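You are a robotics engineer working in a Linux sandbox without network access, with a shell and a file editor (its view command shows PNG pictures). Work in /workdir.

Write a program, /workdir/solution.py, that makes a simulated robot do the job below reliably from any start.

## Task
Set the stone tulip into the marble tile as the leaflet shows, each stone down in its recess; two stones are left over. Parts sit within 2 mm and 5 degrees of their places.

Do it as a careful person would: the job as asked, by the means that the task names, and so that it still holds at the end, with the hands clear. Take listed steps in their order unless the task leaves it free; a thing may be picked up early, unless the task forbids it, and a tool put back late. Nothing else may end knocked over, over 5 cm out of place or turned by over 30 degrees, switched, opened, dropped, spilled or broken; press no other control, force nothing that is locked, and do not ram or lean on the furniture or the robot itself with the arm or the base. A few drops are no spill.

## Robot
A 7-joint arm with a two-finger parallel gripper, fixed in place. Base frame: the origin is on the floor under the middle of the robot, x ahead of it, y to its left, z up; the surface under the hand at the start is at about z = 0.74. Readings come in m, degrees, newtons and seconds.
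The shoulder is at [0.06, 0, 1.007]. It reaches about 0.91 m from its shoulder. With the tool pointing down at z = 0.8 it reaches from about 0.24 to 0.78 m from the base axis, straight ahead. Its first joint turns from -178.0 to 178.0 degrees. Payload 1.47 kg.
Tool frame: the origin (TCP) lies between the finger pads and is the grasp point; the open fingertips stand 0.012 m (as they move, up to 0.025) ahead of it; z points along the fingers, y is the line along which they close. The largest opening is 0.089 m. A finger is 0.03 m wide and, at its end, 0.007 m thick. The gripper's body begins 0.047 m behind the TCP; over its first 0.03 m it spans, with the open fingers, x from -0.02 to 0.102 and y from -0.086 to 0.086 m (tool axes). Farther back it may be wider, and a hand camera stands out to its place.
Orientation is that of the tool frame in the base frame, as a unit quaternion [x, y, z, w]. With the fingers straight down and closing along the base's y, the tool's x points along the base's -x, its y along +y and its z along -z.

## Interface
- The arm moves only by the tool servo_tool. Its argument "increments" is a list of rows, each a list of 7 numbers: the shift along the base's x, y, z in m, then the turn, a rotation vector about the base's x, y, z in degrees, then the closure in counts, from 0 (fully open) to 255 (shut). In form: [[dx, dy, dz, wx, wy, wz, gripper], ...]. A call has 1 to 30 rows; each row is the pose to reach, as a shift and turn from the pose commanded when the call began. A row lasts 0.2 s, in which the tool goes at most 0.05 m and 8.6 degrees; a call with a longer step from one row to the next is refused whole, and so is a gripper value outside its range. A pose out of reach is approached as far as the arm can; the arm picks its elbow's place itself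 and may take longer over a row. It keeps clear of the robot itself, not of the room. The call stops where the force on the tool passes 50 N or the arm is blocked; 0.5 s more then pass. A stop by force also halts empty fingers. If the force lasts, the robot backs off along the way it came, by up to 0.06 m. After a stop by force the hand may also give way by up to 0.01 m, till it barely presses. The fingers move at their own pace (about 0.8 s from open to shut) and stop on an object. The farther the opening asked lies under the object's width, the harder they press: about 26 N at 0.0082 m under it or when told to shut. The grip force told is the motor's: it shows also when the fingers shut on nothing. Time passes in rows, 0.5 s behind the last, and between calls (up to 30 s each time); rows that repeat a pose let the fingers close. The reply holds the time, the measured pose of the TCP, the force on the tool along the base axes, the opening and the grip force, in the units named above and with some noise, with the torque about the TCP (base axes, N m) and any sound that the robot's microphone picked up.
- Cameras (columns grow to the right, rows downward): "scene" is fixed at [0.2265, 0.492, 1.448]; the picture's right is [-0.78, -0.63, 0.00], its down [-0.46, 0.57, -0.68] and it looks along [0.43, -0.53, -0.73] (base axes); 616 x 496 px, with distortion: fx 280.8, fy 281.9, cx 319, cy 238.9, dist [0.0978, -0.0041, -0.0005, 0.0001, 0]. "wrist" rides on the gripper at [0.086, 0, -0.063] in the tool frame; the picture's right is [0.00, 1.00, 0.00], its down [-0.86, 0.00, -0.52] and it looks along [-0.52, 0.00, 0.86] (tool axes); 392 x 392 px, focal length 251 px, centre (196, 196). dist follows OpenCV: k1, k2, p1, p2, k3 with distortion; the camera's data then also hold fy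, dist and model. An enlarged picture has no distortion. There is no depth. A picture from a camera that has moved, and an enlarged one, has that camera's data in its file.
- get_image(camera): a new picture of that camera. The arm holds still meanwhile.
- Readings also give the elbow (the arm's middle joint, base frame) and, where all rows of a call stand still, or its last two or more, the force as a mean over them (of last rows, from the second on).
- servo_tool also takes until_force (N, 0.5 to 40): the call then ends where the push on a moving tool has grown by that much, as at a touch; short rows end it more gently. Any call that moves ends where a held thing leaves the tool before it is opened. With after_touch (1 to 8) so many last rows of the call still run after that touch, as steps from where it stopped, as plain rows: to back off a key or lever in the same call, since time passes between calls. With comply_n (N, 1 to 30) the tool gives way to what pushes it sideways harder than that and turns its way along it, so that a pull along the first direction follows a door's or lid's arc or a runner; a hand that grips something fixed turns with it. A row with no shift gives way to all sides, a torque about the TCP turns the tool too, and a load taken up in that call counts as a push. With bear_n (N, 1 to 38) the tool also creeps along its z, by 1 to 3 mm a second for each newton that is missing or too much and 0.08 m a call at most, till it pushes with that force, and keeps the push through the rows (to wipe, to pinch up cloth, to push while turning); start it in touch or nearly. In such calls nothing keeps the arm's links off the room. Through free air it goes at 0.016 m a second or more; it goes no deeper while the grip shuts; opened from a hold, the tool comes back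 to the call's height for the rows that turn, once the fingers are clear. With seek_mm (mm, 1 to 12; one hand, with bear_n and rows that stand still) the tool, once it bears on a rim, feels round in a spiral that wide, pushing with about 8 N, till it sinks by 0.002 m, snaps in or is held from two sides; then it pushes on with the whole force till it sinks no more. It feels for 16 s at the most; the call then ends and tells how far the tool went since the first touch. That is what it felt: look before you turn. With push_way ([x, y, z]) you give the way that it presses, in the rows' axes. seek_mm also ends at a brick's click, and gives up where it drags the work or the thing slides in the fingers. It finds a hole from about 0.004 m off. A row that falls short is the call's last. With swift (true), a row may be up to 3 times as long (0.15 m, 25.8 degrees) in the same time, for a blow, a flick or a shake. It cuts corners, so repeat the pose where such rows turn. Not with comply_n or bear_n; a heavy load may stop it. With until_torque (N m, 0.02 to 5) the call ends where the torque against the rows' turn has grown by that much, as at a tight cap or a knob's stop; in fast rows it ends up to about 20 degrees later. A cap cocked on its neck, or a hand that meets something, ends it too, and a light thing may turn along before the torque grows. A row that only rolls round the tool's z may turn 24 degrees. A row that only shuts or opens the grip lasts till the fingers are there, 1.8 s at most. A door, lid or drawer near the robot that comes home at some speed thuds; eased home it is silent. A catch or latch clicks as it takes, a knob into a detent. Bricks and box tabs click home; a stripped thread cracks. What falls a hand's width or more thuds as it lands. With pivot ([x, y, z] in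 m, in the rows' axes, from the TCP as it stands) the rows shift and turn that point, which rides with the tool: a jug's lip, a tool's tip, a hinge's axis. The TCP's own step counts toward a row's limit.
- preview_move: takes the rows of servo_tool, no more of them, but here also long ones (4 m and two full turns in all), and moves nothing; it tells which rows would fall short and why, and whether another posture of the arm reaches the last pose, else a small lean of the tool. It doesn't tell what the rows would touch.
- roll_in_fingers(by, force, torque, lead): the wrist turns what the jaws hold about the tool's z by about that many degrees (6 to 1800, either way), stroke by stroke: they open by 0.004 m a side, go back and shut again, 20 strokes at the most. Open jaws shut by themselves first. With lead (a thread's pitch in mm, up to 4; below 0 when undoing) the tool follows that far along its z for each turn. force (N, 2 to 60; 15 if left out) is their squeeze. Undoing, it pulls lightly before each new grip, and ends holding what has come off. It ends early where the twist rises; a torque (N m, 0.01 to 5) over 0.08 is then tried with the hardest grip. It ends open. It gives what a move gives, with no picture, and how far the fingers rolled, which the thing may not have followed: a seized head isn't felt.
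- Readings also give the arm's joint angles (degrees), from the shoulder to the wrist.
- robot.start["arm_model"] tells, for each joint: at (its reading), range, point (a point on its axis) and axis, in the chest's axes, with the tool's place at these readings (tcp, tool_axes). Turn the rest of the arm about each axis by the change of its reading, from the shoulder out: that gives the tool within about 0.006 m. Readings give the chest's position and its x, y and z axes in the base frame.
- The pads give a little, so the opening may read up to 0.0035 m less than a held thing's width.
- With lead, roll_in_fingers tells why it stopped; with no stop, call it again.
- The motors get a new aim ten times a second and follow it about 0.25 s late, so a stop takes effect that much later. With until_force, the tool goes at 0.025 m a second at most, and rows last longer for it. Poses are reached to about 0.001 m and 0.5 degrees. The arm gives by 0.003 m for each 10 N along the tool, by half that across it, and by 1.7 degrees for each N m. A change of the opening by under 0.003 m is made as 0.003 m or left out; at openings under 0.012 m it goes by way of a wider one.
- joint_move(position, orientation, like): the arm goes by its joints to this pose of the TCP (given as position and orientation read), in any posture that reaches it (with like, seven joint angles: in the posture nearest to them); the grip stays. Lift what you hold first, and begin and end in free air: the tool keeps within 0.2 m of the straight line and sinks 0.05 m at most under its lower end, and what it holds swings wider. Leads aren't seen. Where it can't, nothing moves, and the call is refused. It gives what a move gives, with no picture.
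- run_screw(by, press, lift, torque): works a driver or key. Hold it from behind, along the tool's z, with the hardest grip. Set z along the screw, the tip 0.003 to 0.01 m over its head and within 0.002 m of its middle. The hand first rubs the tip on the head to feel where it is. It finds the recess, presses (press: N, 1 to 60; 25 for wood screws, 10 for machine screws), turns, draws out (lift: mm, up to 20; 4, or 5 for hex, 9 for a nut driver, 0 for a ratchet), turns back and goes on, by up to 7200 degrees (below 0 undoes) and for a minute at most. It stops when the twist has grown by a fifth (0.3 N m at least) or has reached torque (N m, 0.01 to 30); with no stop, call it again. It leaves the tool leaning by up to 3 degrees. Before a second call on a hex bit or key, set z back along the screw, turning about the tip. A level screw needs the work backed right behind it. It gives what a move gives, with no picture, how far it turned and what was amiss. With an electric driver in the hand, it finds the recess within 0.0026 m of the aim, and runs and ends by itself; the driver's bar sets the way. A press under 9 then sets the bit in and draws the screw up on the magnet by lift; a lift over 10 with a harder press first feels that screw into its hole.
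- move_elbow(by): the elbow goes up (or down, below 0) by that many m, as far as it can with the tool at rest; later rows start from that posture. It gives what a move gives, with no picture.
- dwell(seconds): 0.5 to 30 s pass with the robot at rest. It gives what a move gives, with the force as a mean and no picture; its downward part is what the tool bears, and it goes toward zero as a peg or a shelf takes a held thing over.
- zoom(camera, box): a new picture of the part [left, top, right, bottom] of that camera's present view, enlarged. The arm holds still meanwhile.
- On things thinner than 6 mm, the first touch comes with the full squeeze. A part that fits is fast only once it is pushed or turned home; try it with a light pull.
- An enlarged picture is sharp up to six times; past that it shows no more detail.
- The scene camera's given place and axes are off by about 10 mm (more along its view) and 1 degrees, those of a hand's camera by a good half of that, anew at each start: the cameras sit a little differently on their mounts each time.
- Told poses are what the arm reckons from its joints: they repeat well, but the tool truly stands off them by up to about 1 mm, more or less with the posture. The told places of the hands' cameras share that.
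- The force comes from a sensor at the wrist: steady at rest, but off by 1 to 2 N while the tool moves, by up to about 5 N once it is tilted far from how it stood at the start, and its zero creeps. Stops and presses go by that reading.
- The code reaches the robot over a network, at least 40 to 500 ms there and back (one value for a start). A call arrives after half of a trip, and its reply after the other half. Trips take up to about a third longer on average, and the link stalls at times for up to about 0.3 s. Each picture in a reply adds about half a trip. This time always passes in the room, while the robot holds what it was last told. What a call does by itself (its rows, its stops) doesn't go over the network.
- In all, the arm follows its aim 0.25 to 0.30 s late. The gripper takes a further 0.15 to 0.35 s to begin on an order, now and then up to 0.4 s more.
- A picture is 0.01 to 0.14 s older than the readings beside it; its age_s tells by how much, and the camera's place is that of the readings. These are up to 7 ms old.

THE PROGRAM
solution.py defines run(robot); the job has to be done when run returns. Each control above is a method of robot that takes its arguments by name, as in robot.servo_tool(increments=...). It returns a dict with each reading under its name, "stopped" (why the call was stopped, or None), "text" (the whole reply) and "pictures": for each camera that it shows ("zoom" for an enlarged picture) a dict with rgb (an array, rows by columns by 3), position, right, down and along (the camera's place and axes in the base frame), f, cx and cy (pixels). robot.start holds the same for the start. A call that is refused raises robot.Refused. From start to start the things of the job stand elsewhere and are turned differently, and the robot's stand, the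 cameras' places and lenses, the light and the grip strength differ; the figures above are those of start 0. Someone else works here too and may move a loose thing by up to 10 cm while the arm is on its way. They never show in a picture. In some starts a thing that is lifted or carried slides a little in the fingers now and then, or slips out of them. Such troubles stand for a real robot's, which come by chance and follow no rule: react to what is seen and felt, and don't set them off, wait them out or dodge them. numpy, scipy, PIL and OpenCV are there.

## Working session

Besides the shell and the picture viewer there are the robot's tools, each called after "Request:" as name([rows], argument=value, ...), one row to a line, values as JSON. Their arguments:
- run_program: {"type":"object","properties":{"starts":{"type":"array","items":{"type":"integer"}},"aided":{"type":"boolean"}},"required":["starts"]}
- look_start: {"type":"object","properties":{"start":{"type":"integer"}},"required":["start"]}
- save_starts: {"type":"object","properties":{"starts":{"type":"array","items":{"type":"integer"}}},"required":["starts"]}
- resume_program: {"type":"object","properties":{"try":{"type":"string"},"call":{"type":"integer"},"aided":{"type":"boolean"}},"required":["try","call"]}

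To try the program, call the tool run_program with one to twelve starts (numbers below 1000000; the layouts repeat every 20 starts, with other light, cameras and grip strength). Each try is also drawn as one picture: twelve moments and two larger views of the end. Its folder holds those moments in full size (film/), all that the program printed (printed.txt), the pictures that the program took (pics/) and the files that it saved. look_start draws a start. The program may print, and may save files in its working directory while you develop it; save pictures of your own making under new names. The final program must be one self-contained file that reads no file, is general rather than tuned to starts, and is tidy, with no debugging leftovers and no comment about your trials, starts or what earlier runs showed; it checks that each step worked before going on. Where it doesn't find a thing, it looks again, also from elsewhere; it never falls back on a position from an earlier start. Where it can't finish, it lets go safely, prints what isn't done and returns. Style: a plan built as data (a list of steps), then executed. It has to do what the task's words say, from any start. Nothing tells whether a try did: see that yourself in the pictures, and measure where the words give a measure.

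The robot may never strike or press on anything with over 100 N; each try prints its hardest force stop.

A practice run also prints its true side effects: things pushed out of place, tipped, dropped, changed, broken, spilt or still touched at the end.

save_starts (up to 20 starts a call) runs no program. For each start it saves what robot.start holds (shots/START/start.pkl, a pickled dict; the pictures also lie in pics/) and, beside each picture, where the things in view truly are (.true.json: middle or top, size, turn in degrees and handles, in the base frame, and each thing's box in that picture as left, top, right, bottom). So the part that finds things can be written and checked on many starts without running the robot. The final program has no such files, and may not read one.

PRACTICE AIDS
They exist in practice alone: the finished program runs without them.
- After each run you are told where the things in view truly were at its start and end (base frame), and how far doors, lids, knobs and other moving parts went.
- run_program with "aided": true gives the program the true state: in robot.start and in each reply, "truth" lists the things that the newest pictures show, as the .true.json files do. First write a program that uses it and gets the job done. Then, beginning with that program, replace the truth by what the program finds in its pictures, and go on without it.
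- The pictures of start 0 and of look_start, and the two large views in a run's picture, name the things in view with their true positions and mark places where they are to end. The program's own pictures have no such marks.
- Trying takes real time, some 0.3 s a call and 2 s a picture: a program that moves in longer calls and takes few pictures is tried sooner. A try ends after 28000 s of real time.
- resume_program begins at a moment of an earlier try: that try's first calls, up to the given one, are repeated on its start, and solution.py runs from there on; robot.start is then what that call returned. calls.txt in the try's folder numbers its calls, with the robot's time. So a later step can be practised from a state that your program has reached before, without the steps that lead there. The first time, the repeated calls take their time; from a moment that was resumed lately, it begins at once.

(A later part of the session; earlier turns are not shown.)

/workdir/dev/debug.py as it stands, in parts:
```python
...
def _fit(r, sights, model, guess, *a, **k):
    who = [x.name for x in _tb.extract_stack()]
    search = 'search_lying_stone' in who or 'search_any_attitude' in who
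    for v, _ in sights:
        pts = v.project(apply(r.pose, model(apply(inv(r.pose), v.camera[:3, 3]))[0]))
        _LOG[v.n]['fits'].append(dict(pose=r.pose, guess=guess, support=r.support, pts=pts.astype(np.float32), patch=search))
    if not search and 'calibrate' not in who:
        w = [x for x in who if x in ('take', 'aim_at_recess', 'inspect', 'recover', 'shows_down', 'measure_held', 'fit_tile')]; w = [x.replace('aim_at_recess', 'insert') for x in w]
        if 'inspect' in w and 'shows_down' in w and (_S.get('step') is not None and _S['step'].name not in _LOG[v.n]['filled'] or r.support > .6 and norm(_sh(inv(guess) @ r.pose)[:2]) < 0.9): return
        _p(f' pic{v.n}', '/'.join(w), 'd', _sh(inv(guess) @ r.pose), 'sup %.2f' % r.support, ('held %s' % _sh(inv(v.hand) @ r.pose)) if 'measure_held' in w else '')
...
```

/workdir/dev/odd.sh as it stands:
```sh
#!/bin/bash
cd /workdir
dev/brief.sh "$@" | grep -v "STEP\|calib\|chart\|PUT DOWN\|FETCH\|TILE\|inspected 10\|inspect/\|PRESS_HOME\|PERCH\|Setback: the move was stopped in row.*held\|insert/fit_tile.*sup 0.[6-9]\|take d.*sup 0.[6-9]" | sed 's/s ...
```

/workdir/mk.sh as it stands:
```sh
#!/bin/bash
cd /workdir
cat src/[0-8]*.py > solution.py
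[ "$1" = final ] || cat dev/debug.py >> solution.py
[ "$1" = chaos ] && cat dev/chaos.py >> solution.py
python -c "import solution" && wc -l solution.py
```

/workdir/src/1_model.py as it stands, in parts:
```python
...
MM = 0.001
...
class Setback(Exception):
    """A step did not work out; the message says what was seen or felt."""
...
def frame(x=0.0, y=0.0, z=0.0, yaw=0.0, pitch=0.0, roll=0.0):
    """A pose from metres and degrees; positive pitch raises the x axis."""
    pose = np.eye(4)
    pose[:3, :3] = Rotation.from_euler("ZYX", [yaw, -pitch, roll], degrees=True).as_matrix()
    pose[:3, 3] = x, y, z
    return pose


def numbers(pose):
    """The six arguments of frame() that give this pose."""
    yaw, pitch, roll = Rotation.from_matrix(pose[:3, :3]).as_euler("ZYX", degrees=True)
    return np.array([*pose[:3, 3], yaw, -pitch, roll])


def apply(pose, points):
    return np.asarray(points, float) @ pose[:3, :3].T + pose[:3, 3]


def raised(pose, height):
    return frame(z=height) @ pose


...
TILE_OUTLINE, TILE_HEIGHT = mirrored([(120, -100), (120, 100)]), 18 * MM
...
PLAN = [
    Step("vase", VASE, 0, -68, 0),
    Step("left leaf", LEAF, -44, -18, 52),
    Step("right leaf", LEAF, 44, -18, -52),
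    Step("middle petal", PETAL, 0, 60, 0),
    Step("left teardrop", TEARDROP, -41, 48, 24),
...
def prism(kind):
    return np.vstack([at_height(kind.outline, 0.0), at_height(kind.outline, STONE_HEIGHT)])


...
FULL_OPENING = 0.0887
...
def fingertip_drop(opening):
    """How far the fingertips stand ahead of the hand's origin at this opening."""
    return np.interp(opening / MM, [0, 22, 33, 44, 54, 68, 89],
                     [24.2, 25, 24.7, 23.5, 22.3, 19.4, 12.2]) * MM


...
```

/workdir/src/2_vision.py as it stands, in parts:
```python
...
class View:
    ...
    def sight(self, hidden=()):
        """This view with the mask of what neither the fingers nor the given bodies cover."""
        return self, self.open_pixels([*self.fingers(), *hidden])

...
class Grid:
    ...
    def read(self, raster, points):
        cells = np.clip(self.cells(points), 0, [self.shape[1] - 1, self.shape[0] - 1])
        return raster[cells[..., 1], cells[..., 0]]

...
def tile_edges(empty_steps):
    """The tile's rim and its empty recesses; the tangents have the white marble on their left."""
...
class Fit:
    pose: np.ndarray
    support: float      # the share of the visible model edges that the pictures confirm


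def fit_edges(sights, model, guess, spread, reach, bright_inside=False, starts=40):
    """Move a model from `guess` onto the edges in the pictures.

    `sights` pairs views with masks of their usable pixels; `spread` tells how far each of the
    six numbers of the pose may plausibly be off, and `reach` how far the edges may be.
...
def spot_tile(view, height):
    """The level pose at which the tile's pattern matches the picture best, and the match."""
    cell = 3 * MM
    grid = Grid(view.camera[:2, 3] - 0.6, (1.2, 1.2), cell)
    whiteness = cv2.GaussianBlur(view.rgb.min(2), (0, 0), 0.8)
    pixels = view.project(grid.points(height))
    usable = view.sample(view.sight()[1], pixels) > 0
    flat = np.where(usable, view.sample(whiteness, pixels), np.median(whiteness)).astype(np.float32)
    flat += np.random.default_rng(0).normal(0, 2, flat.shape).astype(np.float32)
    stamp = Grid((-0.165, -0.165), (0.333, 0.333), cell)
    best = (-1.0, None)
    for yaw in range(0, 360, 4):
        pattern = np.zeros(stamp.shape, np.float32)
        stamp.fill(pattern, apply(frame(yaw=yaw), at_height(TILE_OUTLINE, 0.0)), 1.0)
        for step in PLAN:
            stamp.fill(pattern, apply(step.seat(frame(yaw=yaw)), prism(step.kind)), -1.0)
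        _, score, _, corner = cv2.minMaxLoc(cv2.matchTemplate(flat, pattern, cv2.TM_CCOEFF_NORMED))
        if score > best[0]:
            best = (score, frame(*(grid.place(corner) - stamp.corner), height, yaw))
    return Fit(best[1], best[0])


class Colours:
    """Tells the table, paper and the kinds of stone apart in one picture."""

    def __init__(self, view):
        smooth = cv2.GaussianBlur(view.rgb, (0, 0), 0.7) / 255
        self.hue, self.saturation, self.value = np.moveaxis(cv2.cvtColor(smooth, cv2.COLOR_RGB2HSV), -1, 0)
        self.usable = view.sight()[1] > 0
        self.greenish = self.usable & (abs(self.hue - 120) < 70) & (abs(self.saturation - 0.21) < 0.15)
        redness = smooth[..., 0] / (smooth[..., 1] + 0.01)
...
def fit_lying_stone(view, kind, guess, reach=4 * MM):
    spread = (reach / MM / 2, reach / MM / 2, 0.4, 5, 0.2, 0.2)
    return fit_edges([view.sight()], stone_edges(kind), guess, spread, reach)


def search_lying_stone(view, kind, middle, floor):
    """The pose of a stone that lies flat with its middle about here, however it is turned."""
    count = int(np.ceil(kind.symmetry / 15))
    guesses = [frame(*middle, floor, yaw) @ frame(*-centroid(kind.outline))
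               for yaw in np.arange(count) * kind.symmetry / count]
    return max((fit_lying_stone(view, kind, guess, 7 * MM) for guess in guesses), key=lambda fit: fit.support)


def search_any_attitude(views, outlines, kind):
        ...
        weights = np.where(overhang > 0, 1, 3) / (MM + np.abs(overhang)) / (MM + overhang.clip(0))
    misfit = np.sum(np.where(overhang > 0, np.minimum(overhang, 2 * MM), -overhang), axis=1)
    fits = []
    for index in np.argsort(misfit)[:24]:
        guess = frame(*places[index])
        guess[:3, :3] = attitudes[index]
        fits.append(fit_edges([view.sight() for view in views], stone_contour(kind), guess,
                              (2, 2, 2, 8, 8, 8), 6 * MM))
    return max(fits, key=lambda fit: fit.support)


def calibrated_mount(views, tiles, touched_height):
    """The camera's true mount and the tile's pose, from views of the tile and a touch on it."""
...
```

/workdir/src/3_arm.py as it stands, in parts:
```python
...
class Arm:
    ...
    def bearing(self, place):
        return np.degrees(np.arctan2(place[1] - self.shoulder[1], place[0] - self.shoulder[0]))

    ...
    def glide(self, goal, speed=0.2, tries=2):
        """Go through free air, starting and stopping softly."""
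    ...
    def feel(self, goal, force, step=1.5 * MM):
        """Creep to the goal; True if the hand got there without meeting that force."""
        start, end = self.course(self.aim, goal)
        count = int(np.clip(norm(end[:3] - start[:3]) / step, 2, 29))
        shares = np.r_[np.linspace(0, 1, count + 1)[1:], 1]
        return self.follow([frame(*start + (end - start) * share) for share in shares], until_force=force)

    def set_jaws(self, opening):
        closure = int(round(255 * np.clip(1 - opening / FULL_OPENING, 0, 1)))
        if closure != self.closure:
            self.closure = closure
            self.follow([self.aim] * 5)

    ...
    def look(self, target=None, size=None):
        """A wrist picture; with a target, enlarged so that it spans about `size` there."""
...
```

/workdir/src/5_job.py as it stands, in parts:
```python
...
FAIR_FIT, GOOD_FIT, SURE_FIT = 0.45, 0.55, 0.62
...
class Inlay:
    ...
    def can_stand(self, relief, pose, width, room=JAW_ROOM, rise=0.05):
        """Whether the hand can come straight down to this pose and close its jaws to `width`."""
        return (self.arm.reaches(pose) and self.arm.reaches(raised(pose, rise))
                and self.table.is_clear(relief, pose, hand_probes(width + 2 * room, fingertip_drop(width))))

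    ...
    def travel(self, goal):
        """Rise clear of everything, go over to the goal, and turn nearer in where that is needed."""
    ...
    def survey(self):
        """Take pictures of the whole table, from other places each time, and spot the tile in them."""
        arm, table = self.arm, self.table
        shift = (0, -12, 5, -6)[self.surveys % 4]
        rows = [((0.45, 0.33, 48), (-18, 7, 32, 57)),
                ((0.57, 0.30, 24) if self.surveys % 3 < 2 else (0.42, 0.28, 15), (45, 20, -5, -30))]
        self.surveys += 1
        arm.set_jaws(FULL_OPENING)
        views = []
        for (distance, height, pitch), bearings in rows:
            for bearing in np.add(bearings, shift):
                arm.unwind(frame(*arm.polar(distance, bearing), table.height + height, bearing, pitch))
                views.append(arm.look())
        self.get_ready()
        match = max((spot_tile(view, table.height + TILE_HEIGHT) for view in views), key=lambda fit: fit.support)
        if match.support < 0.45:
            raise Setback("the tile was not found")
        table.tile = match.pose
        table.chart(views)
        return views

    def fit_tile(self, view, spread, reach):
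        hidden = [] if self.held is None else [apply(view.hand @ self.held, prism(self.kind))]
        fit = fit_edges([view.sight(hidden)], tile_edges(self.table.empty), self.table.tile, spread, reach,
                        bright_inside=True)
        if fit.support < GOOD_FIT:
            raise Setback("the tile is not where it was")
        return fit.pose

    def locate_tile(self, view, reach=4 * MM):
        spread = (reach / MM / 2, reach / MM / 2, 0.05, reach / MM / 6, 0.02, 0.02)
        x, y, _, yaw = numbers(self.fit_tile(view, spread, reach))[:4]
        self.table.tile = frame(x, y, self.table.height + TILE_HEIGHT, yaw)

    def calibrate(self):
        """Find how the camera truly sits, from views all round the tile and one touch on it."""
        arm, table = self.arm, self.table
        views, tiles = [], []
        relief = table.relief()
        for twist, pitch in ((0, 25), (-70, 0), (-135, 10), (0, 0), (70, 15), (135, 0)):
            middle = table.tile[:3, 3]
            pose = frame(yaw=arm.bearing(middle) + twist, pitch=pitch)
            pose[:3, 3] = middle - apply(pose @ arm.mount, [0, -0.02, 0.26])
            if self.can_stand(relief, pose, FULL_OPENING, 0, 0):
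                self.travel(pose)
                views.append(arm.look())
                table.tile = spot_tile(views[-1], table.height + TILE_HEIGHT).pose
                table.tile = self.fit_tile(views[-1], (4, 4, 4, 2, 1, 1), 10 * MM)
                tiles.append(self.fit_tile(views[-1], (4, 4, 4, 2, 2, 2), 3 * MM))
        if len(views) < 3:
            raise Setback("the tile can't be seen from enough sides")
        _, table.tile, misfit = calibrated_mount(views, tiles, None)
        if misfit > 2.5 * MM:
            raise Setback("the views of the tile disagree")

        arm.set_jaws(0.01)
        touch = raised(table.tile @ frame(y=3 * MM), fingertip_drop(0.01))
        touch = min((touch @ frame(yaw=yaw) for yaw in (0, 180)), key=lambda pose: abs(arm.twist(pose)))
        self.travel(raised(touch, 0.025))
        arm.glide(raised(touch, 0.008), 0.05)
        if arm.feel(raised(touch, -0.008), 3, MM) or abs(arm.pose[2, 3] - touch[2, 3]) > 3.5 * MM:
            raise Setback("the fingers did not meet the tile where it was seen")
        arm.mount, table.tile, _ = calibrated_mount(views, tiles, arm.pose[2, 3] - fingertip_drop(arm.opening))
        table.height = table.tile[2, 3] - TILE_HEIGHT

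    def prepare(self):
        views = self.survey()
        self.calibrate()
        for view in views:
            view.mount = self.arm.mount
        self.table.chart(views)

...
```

```bash
cd /workdir && python - <<'E'
import glob,re
for f in sorted(glob.glob('runs/0[01][0-9]_*/printed.txt')):
    if int(f[5:8])<8: continue
    L=[l for l in open(f) if ' calib ' in l]
    if len(L)<2: continue
    def z(l):
        b=re.findall(r'\[([^\]]*)\]',l); return float(b[2].split()[2]), re.search(r'misfit ([\d.]+)',l).group(1)
    print(f[5:16], z(L[0]), z(L[1]), round(float(L[1].split()[-1])*1e3,1), end=' | ')
E
python - <<'E'
p='/workdir/src/2_vision.py'; s=open(p).read()
s=s.replace('''    return Fit(best[1], best[0])

''','''    return Fit(best[1], best[0])


def measure_tile(view, height):
    """The empty tile's full pose as one picture shows it, however far the camera's mount is off."""
    fit = best_fit(spot_tile(view, height + rise) for rise in np.linspace(-0.036, 0.036, 7))
    for spread, reach in (((4, 4, 4, 2, 1, 1), 10 * MM), ((4, 4, 4, 2, 2, 2), 3 * MM)):
        fit = fit_edges([view.sight()], tile_edges(PLAN), fit.pose, spread, reach, bright_inside=True)
    return fit

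''')
s=s.replace('''    support: float      # the share of the visible model edges that the pictures confirm

''','''    support: float      # the share of the visible model edges that the pictures confirm


def best_fit(fits):
    return max(fits, key=lambda fit: fit.support)

''')
s=s.replace("return max((fit_lying_stone(view, kind, guess, 7 * MM) for guess in guesses), key=lambda fit: fit.support)","return best_fit(fit_lying_stone(view, kind, guess, 7 * MM) for guess in guesses)")
s=s.replace("    return max(fits, key=lambda fit: fit.support)\n\n\ndef calibrated_mount","    return best_fit(fits)\n\n\ndef calibrated_mount")
open(p,'w').write(s)
p='/workdir/src/5_job.py'; s=open(p).read()
s=s.replace("match = max((spot_tile(view, table.height + TILE_HEIGHT) for view in views), key=lambda fit: fit.support)","match = best_fit(spot_tile(view, table.height + TILE_HEIGHT) for view in views)")
a=s.index("    def fit_tile(self"); b=s.index("    def prepare(self)")
s=s[:a]+'''    def locate_tile(self, view, reach=4 * MM):
        table = self.table
        hidden = [] if self.held is None else [apply(view.hand @ self.held, prism(self.kind))]
        spread = (reach / MM / 2, reach / MM / 2, 0.05, reach / MM / 6, 0.02, 0.02)
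        fit = fit_edges([view.sight(hidden)], tile_edges(table.empty), table.tile, spread, reach, bright_inside=True)
        if fit.support < GOOD_FIT:
            raise Setback("the tile is not where it was")
        x, y, _, yaw = numbers(fit.pose)[:4]
        table.tile = frame(x, y, table.height + TILE_HEIGHT, yaw)

    def circle_tile(self):
        """Look at the tile from all round; gives the views that show it well, and its pose in each."""
        arm, table = self.arm, self.table
        views, tiles = [], []
        relief, middle = table.relief(), table.tile[:3, 3]
        for twist, pitch in ((0, 25), (-70, 0), (-135, 10), (0, 0), (70, 15), (135, 0)):
            pose = frame(yaw=arm.bearing(middle) + twist, pitch=pitch)
            pose[:3, 3] = middle - apply(pose @ arm.mount, [0, -0.02, 0.26])
            if self.can_stand(relief, pose, FULL_OPENING, 0, 0):
                self.travel(pose)
                view = arm.look()
                fit = measure_tile(view, middle[2])
                if fit.support > SURE_FIT:
                    views.append(view)
                    tiles.append(fit.pose)
        if len(views) < 3:
            raise Setback("the tile can't be seen from enough sides")
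        return views, tiles

    def touch_tile(self):
        """The height of the tile's top, felt with the fingertips."""
        arm = self.arm
        arm.set_jaws(0.01)
        touch = raised(self.table.tile @ frame(y=3 * MM), fingertip_drop(0.01))
        touch = min((touch @ frame(yaw=yaw) for yaw in (0, 180)), key=lambda pose: abs(arm.twist(pose)))
        self.travel(raised(touch, 0.03))
        if arm.feel(raised(touch, 0.006), 3, 3 * MM) and not arm.feel(raised(touch, -0.01), 3, MM):
            return arm.pose[2, 3] - fingertip_drop(arm.opening)
        raise Setback("the fingers did not meet the tile where it was seen")

    def calibrate(self):
        """Find how the camera truly sits, from views all round the tile and one touch on it."""
        arm, table = self.arm, self.table
        views, tiles = self.circle_tile()
        _, table.tile, misfit = calibrated_mount(views, tiles, None)
        if misfit > 3 * MM:
            raise Setback("the views of the tile disagree")
        arm.mount, table.tile, _ = calibrated_mount(views, tiles, self.touch_tile())
        table.height = table.tile[2, 3] - TILE_HEIGHT

'''+s[b:]
open(p,'w').write(s)
E
```

```text
008_start11 (758.42, '0.63') (758.73, '0.62') 758.8 | 008_start2/ (758.39, '0.45') (758.84, '0.44') 758.9 | 008_start5/ (757.64, '0.64') (758.65, '0.65') 758.7 | 009_start10 (758.49, '0.47') (758.64, '0.47') 758.7 | 009_start13 (758.86, '0.27') (758.63, '0.27') 758.6 | 009_start14 (758.94, '0.84') (759.42, '0.83') 759.5 | 009_start15 (758.9, '0.48') (757.99, '0.49') 758.0 | 009_start16 (757.96, '0.58') (758.77, '0.57') 758.8 | 009_start19 (757.68, '0.35') (758.28, '0.36') 758.3 | 009_start3/ (757.49, '0.35') (758.1, '0.36') 758.1 | 009_start4/ (758.34, '0.32') (758.52, '0.32') 758.5 | 009_start6/ (758.25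, '0.35') (758.62, '0.35') 758.6 | 009_start7/ (758.95, '0.63') (759.21, '0.63') 759.2 | 009_start8/ (757.38, '0.61') (758.84, '0.59') 758.9 | 009_start9/ (757.84, '0.46') (758.51, '0.45') 758.5 | 010_start15 (758.5, '0.57') (758.27, '0.57') 758.3 | 010_start17 (757.45, '0.95') (757.42, '0.95') 757.4 | 010_start20 (757.81, '0.60') (758.67, '0.61') 758.7 | 010_start27 (757.86, '0.41') (758.21, '0.41') 758.2 | 010_start29 (757.35, '0.89') (758.45, '0.91') 758.5 | 010_start33 (758.55, '0.43') (758.63, '0.43') 758.6 | 011_start21 (757.99, '0.42') (758.33, '0.41') 758.3 | 011_start23 (759.62, '0.49') (759.64, '0.49') 759.6 | 011_start24 (758.43, '0.78') (758.54, '0.78') 758.5 | 011_start36 (758.61, '0.37') (758.9, '0.39') 758.9 | 012_start22 (758.47, '0.49') (758.64, '0.49') 758.7 | 012_start23 (759.69, '0.45') (759.55, '0.45') 759.5 | 012_start25 (758.47, '0.79') (759.0, '0.79') 759.0 | 012_start26 (758.48, '0.31') (758.74, '0.30') 758.8 | 012_start36 (758.81, '0.39') (758.85, '0.39') 758.9 | 
```

```bash
cd /workdir && python - <<'E'
p='/workdir/src/5_job.py'; s=open(p).read()
s=s.replace('''        self.travel(raised(touch, 0.03))
        if arm.feel(raised(touch, 0.006), 3, 3 * MM) and not arm.feel(raised(touch, -0.01), 3, MM):
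            return arm.pose[2, 3] - fingertip_drop(arm.opening)
        raise Setback("the fingers did not meet the tile where it was seen")
''','''        self.travel(raised(touch, 0.025))
        arm.glide(raised(touch, 0.01), 0.05)
        if arm.feel(raised(touch, -0.01), 3, MM) or abs(arm.pose[2, 3] - touch[2, 3]) > 5 * MM:
            raise Setback("the fingers did not meet the tile where it was seen")
        return arm.pose[2, 3] - fingertip_drop(arm.opening)
''')
open(p,'w').write(s)
p='/workdir/dev/debug.py'; s=open(p).read()
s=s.replace("'measure_held', 'fit_tile')]; w = [x.replace('aim_at_recess', 'insert') for x in w]","'measure_held', 'locate_tile')]; w = [x.replace('aim_at_recess', 'insert').replace('locate_tile', 'fit_tile') for x in w]")
open(p,'w').write(s)
E
./mk.sh; dev/odd.sh runs/012_start22 | head -90
```

```text
1530 solution.py
== runs/012_start22Traceback (most recent call last):
  File "<stdin>", line 2, in <module>
IndexError: list index out of range
```

```bash
cd /workdir && cat dev/brief.sh; dev/odd.sh 012_start22 | grep -v "measure_held.*sup 0.[6-9]\|lying.*sup 0.[7-9]" | head -120
```

```text
#!/bin/bash
# brief trace: only unusual lines
for d in "$@"; do echo "== $d"; python - $d <<'PY'
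import sys,re,glob
f=glob.glob(f'/workdir/runs/{sys.argv[1]}/printed.txt')[0]
for l in open(f):
    l=l.rstrip()
    if not l.strip(): continue
    m=re.search(r'sup (\d\.\d+)',l)
    if m and float(m.group(1))>=.66:
        d=re.search(r' d \[([^\]]*)\]',l)
        if not d: continue
        v=[float(x) for x in d.group(1).split()]
        lim=1.6 if 'insert/fit_held' not in l else .5
        if max(abs(v[0]),abs(v[1]))<lim and abs(v[3])<2*lim or 'recover/fit_tile' in l and max(abs(v[0]),abs(v[1]))<4: continue
    if 'unwind' in l and 'None' in l: continue
    if 'took w' in l:
        w=re.search(r'took w ([\d.]+) of ([\d.]+)',l)
        if abs(float(w.group(1))-float(w.group(2)))<.0006: continue
    if 'changed by as much' in l:
        continue
    if 'chart' in l: l=l[:9]+' chart '+' '.join(x[:3] for x in l.split()[2:-2] if '(' in x)
    print(re.sub(r' +',' ',l)[:150])
PY
done
== 012_start22
Setback: the jaws closed to 0 mm, not on the blue vase stone.
[ 128.4] stop SHORT err [-0.6 -3.1 -0.6] F [0.2, 0.1, 0.0] w 0.0888 [13.6, 16.0, 23.4, 104.9, -7.4, 60.8, -70.8]
[ 138.4] inspected 0 ['vase', 'left leaf', 'right leaf']
[ 170.5] took w 0.036 of 0.0368 grip [ -1.08 0.09 29.94 178.32 20.03 -0.01] pitch 20 r 0.775 q [37.5, 68.4, 12.4, 49.3, -0.2, 46.0
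[ 210.4] CHAOS drop vase [ 82.98 -70.66 22.28 -0.13 0.13 -0.16]
Setback: chaos.
[ 260.3] inspected 0 ['vase', 'left leaf', 'right leaf']
[ 278.9] pic45 ATTITUDE blue vase [ 429.24 202.68 758.22 -101.07 -0.15 -1.45] SUP 0.88
[ 377.5] CHAOS drop left leaf [ -19.68 -14.21 21.72 -141.44 -0.01 -0.09]
Setback: chaos.
[ 427.1] inspected 1 ['left leaf', 'right leaf', 'middle petal']
[ 446.0] pic70 ATTITUDE green leaf [502.65 292.6 758.1 -62.38 -0.29 -0.45] SUP 0.84
[ 644.5] took w 0.0236 of 0.0244 grip [ 0. -0.01 26.91 100.72 0.04 -0.01] pitch 0 r 0.662 q [-16.6, 53.2, 20.0, 73.6, -19.3, 56.4,
[ 687.2] CHAOS drop middle petal [ 40.5 33.03 22.25 177.6 -0.11 0.02]
Setback: chaos.
[ 740.3] inspected 3 ['middle petal', 'left teardrop', 'right teardrop']
[ 758.8] pic106 ATTITUDE red petal [ 541.12 227.09 770.93 -102.42 3.94 169.4 ] SUP 0.86
[ 906.2] CHAOS drop left teardrop [-40.3 49.45 21.68 18.66 -0.31 -0.05]
Setback: chaos.
[ 946.3] stop SHORT err [ 0.2 -2.4 0.9] F [0.3, -0.1, -0.3] w 0.0888 [12.9, 15.9, 23.9, 104.9, -7.3, 60.8, -70.6]
[ 957.4] inspected 4 ['left teardrop', 'right teardrop', 'left round']
[ 976.1] pic134 ATTITUDE orange teardrop [ 563.58 299.72 769.29 100.84 0.63 -170.43] SUP 0.80
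[1070.3] CHAOS drop right teardrop [108.61 72.23 22.5 -25.23 0.03 -0.09]
Setback: chaos.
[1121.0] inspected 5 ['right teardrop', 'left round', 'right round']
[1139.3] pic159 ATTITUDE orange teardrop [558.56 154.55 771.41 42.28 0.02 179.84] SUP 0.80
[1246.8] CHAOS drop left round [-130.08 53.1 22.3 87.46 0.1 0.21]
Setback: chaos.
[1297.9] inspected 6 ['left round', 'right round', 'left square']
[1303.2] pic185 lying teal round [586.84 387.41 740.58 -1.93 0.03 -0. ] sup 0.48
[1303.2] pic185 lying teal round [591.43 392.43 740.78 -5.24 0.02 -0.01] sup 0.41
[1308.0] pic186 lying teal round [588.8 387.48 740.66 1.33 -0.02 0.01] sup 0.42
[1308.0] pic186 lying teal round [588.18 392.29 740.64 -0.82 0.02 -0. ] sup 0.42
[1317.0] pic187 lying teal round [587.4 391.94 740.7 0.31 0.03 0. ] sup 0.39
[1317.0] pic187 lying teal round [588.09 394.86 740.76 -1.52 0.01 0.02] sup 0.43
[1317.0] pic185 ATTITUDE teal round [587.79 385.35 752.29 169.06 -14.76 89.2 ] SUP 0.86
[1496.8] CHAOS drop left square [-77.77 -59.43 22.09 126.36 0.08 -0.05]
Setback: chaos.
[1546.7] inspected 8 ['left square', 'right square']
[1566.2] pic220 ATTITUDE purple square [470.66 359.78 757.26 116.58 -22.67 1.07] SUP 0.85
[1663.0] CHAOS drop right square [ 79.19 -54.75 21.86 -131.89 -0.05 0.19]
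Setback: chaos.
[1714.5] inspected 9 ['right square']
[1733.2] pic246 ATTITUDE purple square [445.86 203.11 758.18 127.29 -0.51 -0.32] SUP 0.82
[1754.2] took w 0.0221 of 0.0228 grip [-0.18 -0.11 26.83 -2.29 0.49 0.34] pitch 0 r 0.436 q [12.2, 12.7, 15.1, 136.0, -6.4, 31.7, 
All ten stones are down in their recesses.
```

```bash
cd /workdir; ls runs/012_start28; tail -c 600 runs/012_start28/calls.txt
```

```text
calls.txt
film
film.png
log.pkl
pics
printed.txt
solution.py
 servo_tool
169 239.1 s servo_tool
170 242.6 s servo_tool
171 244.6 s joint_move
172 244.7 s get_image
173 246.2 s joint_move
174 246.3 s get_image
175 248.5 s joint_move
176 248.6 s get_image
177 249.9 s joint_move
178 250.1 s get_image
179 251.8 s joint_move
180 251.9 s get_image
181 254.1 s joint_move
182 254.2 s get_image
183 256.6 s joint_move
184 256.7 s get_image
185 258.5 s joint_move
186 258.6 s get_image
187 261.0 s joint_move
188 266.8 s servo_tool
189 266.9 s get_image
190 271.7 s servo_tool
191 271.8 s get_image
192 273.3 s servo_tool
193 274.6 s servo_tool
194 278.0 s servo_tool
```

Request:
run_program(starts=[28,30,31,32,34,35,37,38,39,40,41,42])

```text
start 28: the program ran to its end; ended at 941 s after 496 calls; force stops 0; side effects: none; picture: runs/013_start28/film.png
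truly, at the start (base frame, m): marble tile middle [0.622, 0.295, 0.749], turned 0.0 degrees; blue vase stone middle [0.467, 0.481, 0.746], turned 33.0 degrees; green leaf stone middle [0.651, 0.105, 0.746], turned -83.0 degrees; green leaf stone middle [0.487, 0.54, 0.746], turned -84.0 degrees; red petal stone middle [0.752, 0.03, 0.746], turned -64.0 degrees; orange teardrop stone middle [0.656, 0.518, 0.747], turned 27.0 degrees; orange teardrop stone middle [0.692, -0.034, 0.747], turned -101.0 degrees; teal round stone middle [0.771, 0.1, 0.746], turned -143.0 degrees; teal round stone middle [0.573, 0.499, 0.746], turned -93.0 degrees; purple square stone middle [0.708, 0.472, 0.746], turned 99.0 degrees; purple square stone middle [0.504, 0.157, 0.746], turned -102.0 degrees
truly, at the end (base frame, m): marble tile middle [0.622, 0.295, 0.749], turned 0.0 degrees; blue vase stone middle [0.622, 0.227, 0.759], turned 0.0 degrees; green leaf stone middle [0.578, 0.277, 0.759], turned -128.0 degrees; green leaf stone middle [0.665, 0.277, 0.759], turned -52.0 degrees; red petal stone middle [0.621, 0.355, 0.759], turned 1.0 degrees; orange teardrop stone middle [0.581, 0.342, 0.76], turned 25.0 degrees; orange teardrop stone middle [0.663, 0.343, 0.759], turned 157.0 degrees; teal round stone middle [0.713, 0.341, 0.759], turned -134.0 degrees; teal round stone middle [0.53, 0.34, 0.759], turned -89.0 degrees; purple square stone middle [0.706, 0.231, 0.759], turned 135.0 degrees; purple square stone middle [0.538, 0.23, 0.759], turned -135.0 degrees; black round stone middle [0.625, 0.02, 0.746], turned -90.0 degrees; leaflet middle [0.949, 0.346, 0.873], turned -101.0 degrees; yellow petal stone middle [0.72, 0.58, 0.746], turned -75.0 degrees

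start 30: the program ran to its end; ended at 523 s after 257 calls; force stops 0; side effects: none; picture: runs/013_start30/film.png
truly, at the start (base frame, m): marble tile middle [0.532, 0.233, 0.749], turned -179.0 degrees; blue vase stone middle [0.467, 0.435, 0.746], turned 56.0 degrees; green leaf stone middle [0.637, 0.08, 0.746], turned 168.0 degrees; green leaf stone middle [0.615, 0.536, 0.746], turned 7.0 degrees; red petal stone middle [0.569, -0.069, 0.746], turned 65.0 degrees; orange teardrop stone middle [0.703, 0.32, 0.747], turned 98.0 degrees; orange teardrop stone middle [0.575, -0.182, 0.747], turned 150.0 degrees; teal round stone middle [0.819, 0.059, 0.746], turned -110.0 degrees; teal round stone middle [0.455, 0.501, 0.746], turned 39.0 degrees; purple square stone middle [0.719, 0.364, 0.746], turned -89.0 degrees; purple square stone middle [0.566, 0.09, 0.746], turned -85.0 degrees
truly, at the end (base frame, m): marble tile middle [0.532, 0.233, 0.749], turned -179.0 degrees; blue vase stone middle [0.531, 0.301, 0.759], turned -179.0 degrees; green leaf stone middle [0.576, 0.252, 0.759], turned -126.0 degrees; green leaf stone middle [0.488, 0.249, 0.759], turned -51.0 degrees; red petal stone middle [0.534, 0.172, 0.759], turned -179.0 degrees; orange teardrop stone middle [0.575, 0.185, 0.76], turned -155.0 degrees; orange teardrop stone middle [0.492, 0.184, 0.76], turned 157.0 degrees; teal round stone middle [0.624, 0.188, 0.759], turned -113.0 degrees; teal round stone middle [0.442, 0.185, 0.759], turned 24.0 degrees; purple square stone middle [0.615, 0.298, 0.759], turned -44.0 degrees; purple square stone middle [0.447, 0.295, 0.759], turned -44.0 degrees; black round stone middle [0.625, -0.08, 0.746], turned -90.0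 degrees; yellow petal stone middle [0.72, 0.48, 0.746], turned -75.0 degrees; leaflet middle [0.921, 0.336, 0.873], turned -76.0 degrees

start 31: the program ran to its end; ended at 657 s after 276 calls; force stops 0; side effects: none; picture: runs/013_start31/film.png
truly, at the start (base frame, m): marble tile middle [0.635, 0.304, 0.749], turned -93.0 degrees; blue vase stone middle [0.39, 0.472, 0.746], turned -12.0 degrees; green leaf stone middle [0.544, 0.129, 0.746], turned -89.0 degrees; green leaf stone middle [0.606, 0.592, 0.746], turned -176.0 degrees; red petal stone middle [0.711, -0.006, 0.746], turned 92.0 degrees; orange teardrop stone middle [0.746, 0.511, 0.747], turned -70.0 degrees; orange teardrop stone middle [0.548, 0.038, 0.747], turned -129.0 degrees; teal round stone middle [0.651, 0.113, 0.746], turned 135.0 degrees; teal round stone middle [0.471, 0.557, 0.746], turned -106.0 degrees; purple square stone middle [0.656, 0.476, 0.746], turned 57.0 degrees; purple square stone middle [0.465, 0.173, 0.746], turned 174.0 degrees
truly, at the end (base frame, m): marble tile middle [0.635, 0.304, 0.749], turned -93.0 degrees; blue vase stone middle [0.567, 0.307, 0.759], turned -93.0 degrees; green leaf stone middle [0.619, 0.348, 0.759], turned -41.0 degrees; green leaf stone middle [0.615, 0.261, 0.759], turned -145.0 degrees; red petal stone middle [0.695, 0.301, 0.759], turned 87.0 degrees; orange teardrop stone middle [0.686, 0.342, 0.76], turned -69.0 degrees; orange teardrop stone middle [0.681, 0.261, 0.76], turned -117.0 degrees; teal round stone middle [0.677, 0.21, 0.759], turned 133.0 degrees; teal round stone middle [0.686, 0.393, 0.759], turned -138.0 degrees; purple square stone middle [0.576, 0.391, 0.759], turned 42.0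 degrees; purple square stone middle [0.567, 0.223, 0.759], turned -138.0 degrees; leaflet middle [0.92, 0.191, 0.873], turned -97.0 degrees; black round stone middle [0.625, 0.02, 0.746], turned -90.0 degrees; yellow petal stone middle [0.72, 0.58, 0.746], turned -75.0 degrees

start 32: the program ran to its end; ended at 615 s after 286 calls; force stops 0; side effects: none; picture: runs/013_start32/film.png
truly, at the start (base frame, m): marble tile middle [0.431, 0.289, 0.749], turned -160.0 degrees; blue vase stone middle [0.551, 0.526, 0.746], turned -141.0 degrees; green leaf stone middle [0.701, 0.132, 0.746], turned -98.0 degrees; green leaf stone middle [0.643, 0.606, 0.746], turned -101.0 degrees; red petal stone middle [0.709, -0.024, 0.746], turned 104.0 degrees; orange teardrop stone middle [0.68, 0.281, 0.747], turned 85.0 degrees; orange teardrop stone middle [0.474, -0.055, 0.747], turned -115.0 degrees; teal round stone middle [0.731, 0.06, 0.746], turned 50.0 degrees; teal round stone middle [0.566, 0.622, 0.746], turned 164.0 degrees; purple square stone middle [0.566, 0.465, 0.746], turned -180.0 degrees; purple square stone middle [0.65, 0.18, 0.746], turned -167.0 degrees; black round stone middle [0.625, -0.03, 0.746], turned -90.0 degrees
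truly, at the end (base frame, m): marble tile middle [0.431, 0.289, 0.749], turned -160.0 degrees; blue vase stone middle [0.408, 0.353, 0.759], turned -159.0 degrees; green leaf stone middle [0.466, 0.321, 0.759], turned -108.0 degrees; green leaf stone middle [0.384, 0.29, 0.759], turned -32.0 degrees; red petal stone middle [0.453, 0.232, 0.759], turned -160.0 degrees; orange teardrop stone middle [0.487, 0.258, 0.76], turned -135.0 degrees; orange teardrop stone middle [0.41, 0.23, 0.76], turned 176.0 degrees; teal round stone middle [0.533, 0.277, 0.759], turned 88.0 degrees; teal round stone middle [0.362, 0.214, 0.759], turned 155.0 degrees; purple square stone middle [0.488, 0.378, 0.759], turned 155.0 degrees; purple square stone middle [0.33, 0.319, 0.759], turned -114.0 degrees; yellow petal stone middle [0.72, 0.53, 0.746], turned -75.0 degrees; leaflet middle [0.89, 0.342, 0.873], turned -93.0 degrees

start 34: the program ran to its end; ended at 770 s after 378 calls; force stops 0; side effects: none; picture: runs/013_start34/film.png
truly, at the start (base frame, m): marble tile middle [0.506, 0.135, 0.749], turned -163.0 degrees; blue vase stone middle [0.482, 0.323, 0.746], turned -95.0 degrees; green leaf stone middle [0.747, -0.029, 0.746], turned 36.0 degrees; green leaf stone middle [0.649, 0.389, 0.746], turned -36.0 degrees; red petal stone middle [0.814, -0.26, 0.746], turned 140.0 degrees; orange teardrop stone middle [0.748, 0.238, 0.747], turned -81.0 degrees; orange teardrop stone middle [0.508, -0.036, 0.747], turned -62.0 degrees; teal round stone middle [0.717, -0.156, 0.746], turned 173.0 degrees; teal round stone middle [0.579, 0.399, 0.746], turned -82.0 degrees; purple square stone middle [0.686, 0.305, 0.746], turned -47.0 degrees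; purple square stone middle [0.663, -0.038, 0.746], turned -1.0 degrees; black round stone middle [0.625, -0.18, 0.746], turned -90.0 degrees
truly, at the end (base frame, m): marble tile middle [0.506, 0.135, 0.749], turned -163.0 degrees; blue vase stone middle [0.487, 0.2, 0.759], turned -164.0 degrees; green leaf stone middle [0.459, 0.139, 0.759], turned -35.0 degrees; green leaf stone middle [0.544, 0.165, 0.759], turned -111.0 degrees; red petal stone middle [0.523, 0.077, 0.759], turned -163.0 degrees; orange teardrop stone middle [0.481, 0.077, 0.759], turned -8.0 degrees; orange teardrop stone middle [0.559, 0.1, 0.76], turned -139.0 degrees; teal round stone middle [0.433, 0.064, 0.759], turned -163.0 degrees; teal round stone middle [0.606, 0.116, 0.759], turned -95.0 degrees; purple square stone middle [0.569, 0.22, 0.759], turned -28.0 degrees; purple square stone middle [0.408, 0.172, 0.759], turned 62.0 degrees; yellow petal stone middle [0.72, 0.38, 0.746], turned -75.0 degrees; leaflet middle [0.921, 0.15, 0.873], turned -89.0 degrees

start 35: the program ran to its end; ended at 613 s after 289 calls; force stops 0; side effects: none; picture: runs/013_start35/film.png
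truly, at the start (base frame, m): marble tile middle [0.395, 0.16, 0.749], turned 110.0 degrees; blue vase stone middle [0.554, 0.362, 0.746], turned -72.0 degrees; green leaf stone middle [0.655, 0.109, 0.746], turned -139.0 degrees; green leaf stone middle [0.574, 0.444, 0.746], turned -97.0 degrees; red petal stone middle [0.71, 0.037, 0.746], turned 12.0 degrees; orange teardrop stone middle [0.658, 0.364, 0.747], turned -79.0 degrees; orange teardrop stone middle [0.498, -0.071, 0.747], turned 82.0 degrees; teal round stone middle [0.742, -0.065, 0.746], turned 34.0 degrees; teal round stone middle [0.396, 0.364, 0.746], turned 18.0 degrees; purple square stone middle [0.731, 0.257, 0.746], turned -180.0 degrees; purple square stone middle [0.679, -0.078, 0.746], turned -160.0 degrees
truly, at the end (base frame, m): marble tile middle [0.395, 0.16, 0.749], turned 110.0 degrees; blue vase stone middle [0.459, 0.184, 0.759], turned 110.0 degrees; green leaf stone middle [0.427, 0.125, 0.759], turned -18.0 degrees; green leaf stone middle [0.396, 0.208, 0.759], turned -122.0 degrees; red petal stone middle [0.338, 0.139, 0.759], turned 110.0 degrees; orange teardrop stone middle [0.335, 0.182, 0.76], turned 87.0 degrees; orange teardrop stone middle [0.364, 0.105, 0.76], turned 134.0 degrees; teal round stone middle [0.32, 0.229, 0.759], turned 87.0 degrees; teal round stone middle [0.383, 0.059, 0.759], turned -24.0 degrees; purple square stone middle [0.426, 0.261, 0.759], turned -115.0 degrees; purple square stone middle [0.484, 0.103, 0.759], turned -115.0 degrees; black round stone middle [0.625, -0.13, 0.746], turned -90.0 degrees

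start 37: the program ran to its end; ended at 677 s after 292 calls; force stops 0; side effects: none; picture: runs/013_start37/film.png
truly, at the start (base frame, m): marble tile middle [0.498, 0.284, 0.749], turned 177.0 degrees; blue vase stone middle [0.515, 0.471, 0.746], turned -24.0 degrees; green leaf stone middle [0.689, 0.184, 0.746], turned 110.0 degrees; green leaf stone middle [0.642, 0.562, 0.746], turned -27.0 degrees; red petal stone middle [0.744, 0.019, 0.746], turned 164.0 degrees; orange teardrop stone middle [0.758, 0.361, 0.747], turned -52.0 degrees; orange teardrop stone middle [0.395, 0.002, 0.747], turned 86.0 degrees; teal round stone middle [0.701, 0.101, 0.746], turned 156.0 degrees; teal round stone middle [0.434, 0.51, 0.746], turned -114.0 degrees; purple square stone middle [0.72, 0.433, 0.746], turned -71.0 degrees; purple square stone middle [0.495, 0.118, 0.746], turned -78.0 degrees
truly, at the end (base frame, m): marble tile middle [0.498, 0.284, 0.749], turned 177.0 degrees; blue vase stone middle [0.501, 0.352, 0.759], turned 177.0 degrees; green leaf stone middle [0.543, 0.3, 0.759], turned 50.0 degrees; green leaf stone middle [0.454, 0.304, 0.759], turned -54.0 degrees; red petal stone middle [0.496, 0.224, 0.759], turned 177.0 degrees; orange teardrop stone middle [0.537, 0.234, 0.76], turned -159.0 degrees; orange teardrop stone middle [0.455, 0.238, 0.76], turned 153.0 degrees; teal round stone middle [0.587, 0.234, 0.759], turned 155.0 degrees; teal round stone middle [0.405, 0.242, 0.759], turned -137.0 degrees; purple square stone middle [0.585, 0.344, 0.759], turned -48.0 degrees; purple square stone middle [0.417, 0.352, 0.759], turned -48.0 degrees; black round stone middle [0.625, 0.02, 0.746], turned -90.0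 degrees; leaflet middle [0.939, 0.307, 0.873], turned -87.0 degrees; yellow petal stone middle [0.72, 0.58, 0.746], turned -75.0 degrees

start 38: the program ran to its end; ended at 619 s after 304 calls; force stops 0; side effects: none; picture: runs/013_start38/film.png
truly, at the start (base frame, m): marble tile middle [0.467, 0.231, 0.749], turned -176.0 degrees; blue vase stone middle [0.504, 0.401, 0.746], turned -143.0 degrees; green leaf stone middle [0.655, 0.151, 0.746], turned -112.0 degrees; green leaf stone middle [0.687, 0.584, 0.746], turned -26.0 degrees; red petal stone middle [0.72, -0.108, 0.746], turned 3.0 degrees; orange teardrop stone middle [0.645, 0.291, 0.747], turned 6.0 degrees; orange teardrop stone middle [0.485, -0.095, 0.747], turned 42.0 degrees; teal round stone middle [0.634, 0.091, 0.746], turned -100.0 degrees; teal round stone middle [0.423, 0.407, 0.746], turned -93.0 degrees; purple square stone middle [0.605, 0.418, 0.746], turned 152.0 degrees; purple square stone middle [0.516, -0.005, 0.746], turned -66.0 degrees; black round stone middle [0.625, -0.08, 0.746], turned -90.0 degrees
truly, at the end (base frame, m): marble tile middle [0.467, 0.231, 0.749], turned -176.0 degrees; blue vase stone middle [0.463, 0.298, 0.759], turned -176.0 degrees; green leaf stone middle [0.51, 0.252, 0.759], turned -124.0 degrees; green leaf stone middle [0.422, 0.245, 0.759], turned -48.0 degrees; red petal stone middle [0.471, 0.171, 0.759], turned 4.0 degrees; orange teardrop stone middle [0.512, 0.186, 0.76], turned -152.0 degrees; orange teardrop stone middle [0.43, 0.18, 0.76], turned 160.0 degrees; teal round stone middle [0.561, 0.191, 0.759], turned -85.0 degrees; teal round stone middle [0.38, 0.179, 0.759], turned -109.0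 degrees; purple square stone middle [0.547, 0.3, 0.759], turned 139.0 degrees; purple square stone middle [0.379, 0.288, 0.759], turned -41.0 degrees; black round stone middle [0.625, -0.08, 0.746], turned -90.0 degrees; leaflet middle [0.857, 0.153, 0.873], turned -93.0 degrees; yellow petal stone middle [0.72, 0.48, 0.746], turned -75.0 degrees

start 39: the program ran to its end; ended at 659 s after 360 calls; force stops 0; side effects: none; picture: runs/013_start39/film.png
truly, at the start (base frame, m): marble tile middle [0.643, 0.225, 0.749], turned 92.0 degrees; blue vase stone middle [0.442, 0.275, 0.746], turned 129.0 degrees; green leaf stone middle [0.597, 0.009, 0.746], turned -140.0 degrees; green leaf stone middle [0.555, 0.492, 0.746], turned 126.0 degrees; red petal stone middle [0.712, -0.089, 0.746], turned -148.0 degrees; orange teardrop stone middle [0.8, 0.381, 0.747], turned -50.0 degrees; orange teardrop stone middle [0.572, -0.219, 0.747], turned -179.0 degrees; teal round stone middle [0.696, 0.06, 0.746], turned 27.0 degrees; purple square stone middle [0.536, 0.037, 0.746], turned 76.0 degrees; black round stone middle [0.625, -0.08, 0.746], turned -90.0 degrees
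truly, at the end (base frame, m): marble tile middle [0.643, 0.225, 0.749], turned 92.0 degrees; blue vase stone middle [0.711, 0.228, 0.759], turned 92.0 degrees; green leaf stone middle [0.663, 0.181, 0.759], turned -36.0 degrees; green leaf stone middle [0.659, 0.27, 0.759], turned 40.0 degrees; red petal stone middle [0.583, 0.222, 0.759], turned 92.0 degrees; orange teardrop stone middle [0.597, 0.182, 0.76], turned 117.0 degrees; orange teardrop stone middle [0.594, 0.264, 0.76], turned 68.0 degrees; teal round stone middle [0.601, 0.132, 0.759], turned 48.0 degrees; teal round stone middle [0.594, 0.314, 0.759], turned -19.0 degrees; purple square stone middle [0.704, 0.311, 0.759], turned 136.0 degrees; purple square stone middle [0.711, 0.143, 0.759], turned 137.0 degrees; leaflet middle [0.932, 0.082, 0.873], turned -102.0 degrees; black round stone middle [0.625, -0.08, 0.746], turned -90.0 degrees; yellow petal stone middle [0.72, 0.48, 0.746], turned -75.0 degrees

start 40: the program ran to its end; ended at 939 s after 506 calls; force stops 0; side effects: none; picture: runs/013_start40/film.png
truly, at the start (base frame, m): marble tile middle [0.625, 0.242, 0.749], turned -87.0 degrees; blue vase stone middle [0.45, 0.326, 0.746], turned 45.0 degrees; green leaf stone middle [0.622, 0.026, 0.746], turned 75.0 degrees; green leaf stone middle [0.624, 0.572, 0.746], turned -146.0 degrees; red petal stone middle [0.734, -0.088, 0.746], turned -20.0 degrees; orange teardrop stone middle [0.731, 0.431, 0.747], turned 129.0 degrees; orange teardrop stone middle [0.413, 0.019, 0.747], turned -14.0 degrees; teal round stone middle [0.681, -0.039, 0.746], turned 118.0 degrees; teal round stone middle [0.576, 0.498, 0.746], turned -105.0 degrees; purple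 square stone middle [0.556, 0.444, 0.746], turned 82.0 degrees; purple square stone middle [0.574, -0.028, 0.746], turned 172.0 degrees; black round stone middle [0.625, -0.03, 0.746], turned -90.0 degrees
truly, at the end (base frame, m): marble tile middle [0.625, 0.242, 0.749], turned -87.0 degrees; blue vase stone middle [0.557, 0.239, 0.759], turned -87.0 degrees; green leaf stone middle [0.605, 0.285, 0.759], turned 145.0 degrees; green leaf stone middle [0.609, 0.198, 0.759], turned -139.0 degrees; red petal stone middle [0.685, 0.245, 0.759], turned -87.0 degrees; orange teardrop stone middle [0.671, 0.285, 0.76], turned -63.0 degrees; orange teardrop stone middle [0.675, 0.203, 0.76], turned -112.0 degrees; teal round stone middle [0.675, 0.153, 0.759], turned -178.0 degrees; teal round stone middle [0.667, 0.335, 0.759], turned -133.0 degrees; purple square stone middle [0.557, 0.323, 0.759], turned 48.0 degrees; purple square stone middle [0.565, 0.155, 0.759], turned -132.0 degrees; black round stone middle [0.625, -0.03, 0.746], turned -90.0 degrees; leaflet middle [0.946, 0.321, 0.873], turned -98.0 degrees; yellow petal stone middle [0.72, 0.53, 0.746], turned -75.0 degrees

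start 41: the program ran to its end; ended at 557 s after 272 calls; force stops 0; side effects: none; picture: runs/013_start41/film.png
truly, at the start (base frame, m): marble tile middle [0.554, 0.282, 0.749], turned -21.0 degrees; blue vase stone middle [0.425, 0.465, 0.746], turned 110.0 degrees; green leaf stone middle [0.614, 0.093, 0.746], turned -38.0 degrees; green leaf stone middle [0.524, 0.469, 0.746], turned -147.0 degrees; red petal stone middle [0.674, -0.049, 0.746], turned 18.0 degrees; orange teardrop stone middle [0.767, 0.448, 0.747], turned 121.0 degrees; orange teardrop stone middle [0.477, -0.005, 0.747], turned -144.0 degrees; teal round stone middle [0.762, 0.113, 0.746], turned 110.0 degrees; teal round stone middle [0.413, 0.536, 0.746], turned 138.0 degrees; purple square stone middle [0.667, 0.511, 0.746], turned -54.0 degrees; purple square stone middle [0.543, 0.059, 0.746], turned 100.0 degrees; black round stone middle [0.625, 0.02, 0.746], turned -90.0 degrees
truly, at the end (base frame, m): marble tile middle [0.554, 0.282, 0.749], turned -21.0 degrees; blue vase stone middle [0.529, 0.219, 0.759], turned -21.0 degrees; green leaf stone middle [0.588, 0.25, 0.759], turned -73.0 degrees; green leaf stone middle [0.507, 0.281, 0.759], turned -149.0 degrees; red petal stone middle [0.576, 0.338, 0.759], turned 159.0 degrees; orange teardrop stone middle [0.533, 0.342, 0.76], turned 3.0 degrees; orange teardrop stone middle [0.61, 0.312, 0.76], turned -45.0 degrees; teal round stone middle [0.656, 0.292, 0.759], turned 137.0 degrees; teal round stone middle [0.486, 0.358, 0.759], turned 113.0 degrees; purple square stone middle [0.609, 0.192, 0.759], turned -66.0 degrees; purple square stone middle [0.453, 0.253, 0.759], turned 114.0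 degrees; black round stone middle [0.625, 0.02, 0.746], turned -90.0 degrees; leaflet middle [0.936, 0.405, 0.873], turned -97.0 degrees; yellow petal stone middle [0.72, 0.58, 0.746], turned -75.0 degrees

start 42: the program ran to its end; ended at 860 s after 380 calls; force stops 0; side effects: none; picture: runs/013_start42/film.png
truly, at the start (base frame, m): marble tile middle [0.515, 0.27, 0.749], turned -101.0 degrees; blue vase stone middle [0.513, 0.563, 0.746], turned -104.0 degrees; green leaf stone middle [0.636, 0.078, 0.746], turned -85.0 degrees; green leaf stone middle [0.598, 0.641, 0.746], turned 60.0 degrees; red petal stone middle [0.722, -0.037, 0.746], turned 44.0 degrees; orange teardrop stone middle [0.668, 0.404, 0.747], turned -178.0 degrees; orange teardrop stone middle [0.459, 0.064, 0.747], turned -148.0 degrees; teal round stone middle [0.707, 0.069, 0.746], turned 133.0 degrees; teal round stone middle [0.348, 0.526, 0.746], turned 39.0 degrees; purple square stone middle [0.698, 0.483, 0.746], turned -68.0 degrees; purple square stone middle [0.557, 0.08, 0.746], turned 164.0 degrees
truly, at the end (base frame, m): marble tile middle [0.515, 0.27, 0.749], turned -101.0 degrees; blue vase stone middle [0.448, 0.283, 0.759], turned -101.0 degrees; green leaf stone middle [0.505, 0.317, 0.759], turned -49.0 degrees; green leaf stone middle [0.488, 0.231, 0.759], turned 27.0 degrees; red petal stone middle [0.573, 0.259, 0.759], turned 78.0 degrees; orange teardrop stone middle [0.569, 0.301, 0.76], turned -77.0 degrees; orange teardrop stone middle [0.553, 0.221, 0.76], turned -125.0 degrees; teal round stone middle [0.542, 0.172, 0.759], turned 79.0 degrees; teal round stone middle [0.578, 0.35, 0.759], turned 11.0 degrees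; purple square stone middle [0.468, 0.365, 0.759], turned -56.0 degrees; purple square stone middle [0.435, 0.2, 0.759], turned -146.0 degrees; black round stone middle [0.625, 0.02, 0.746], turned -90.0 degrees; leaflet middle [0.863, 0.19, 0.873], turned -89.0 degrees; yellow petal stone middle [0.72, 0.58, 0.746], turned -75.0 degrees
```

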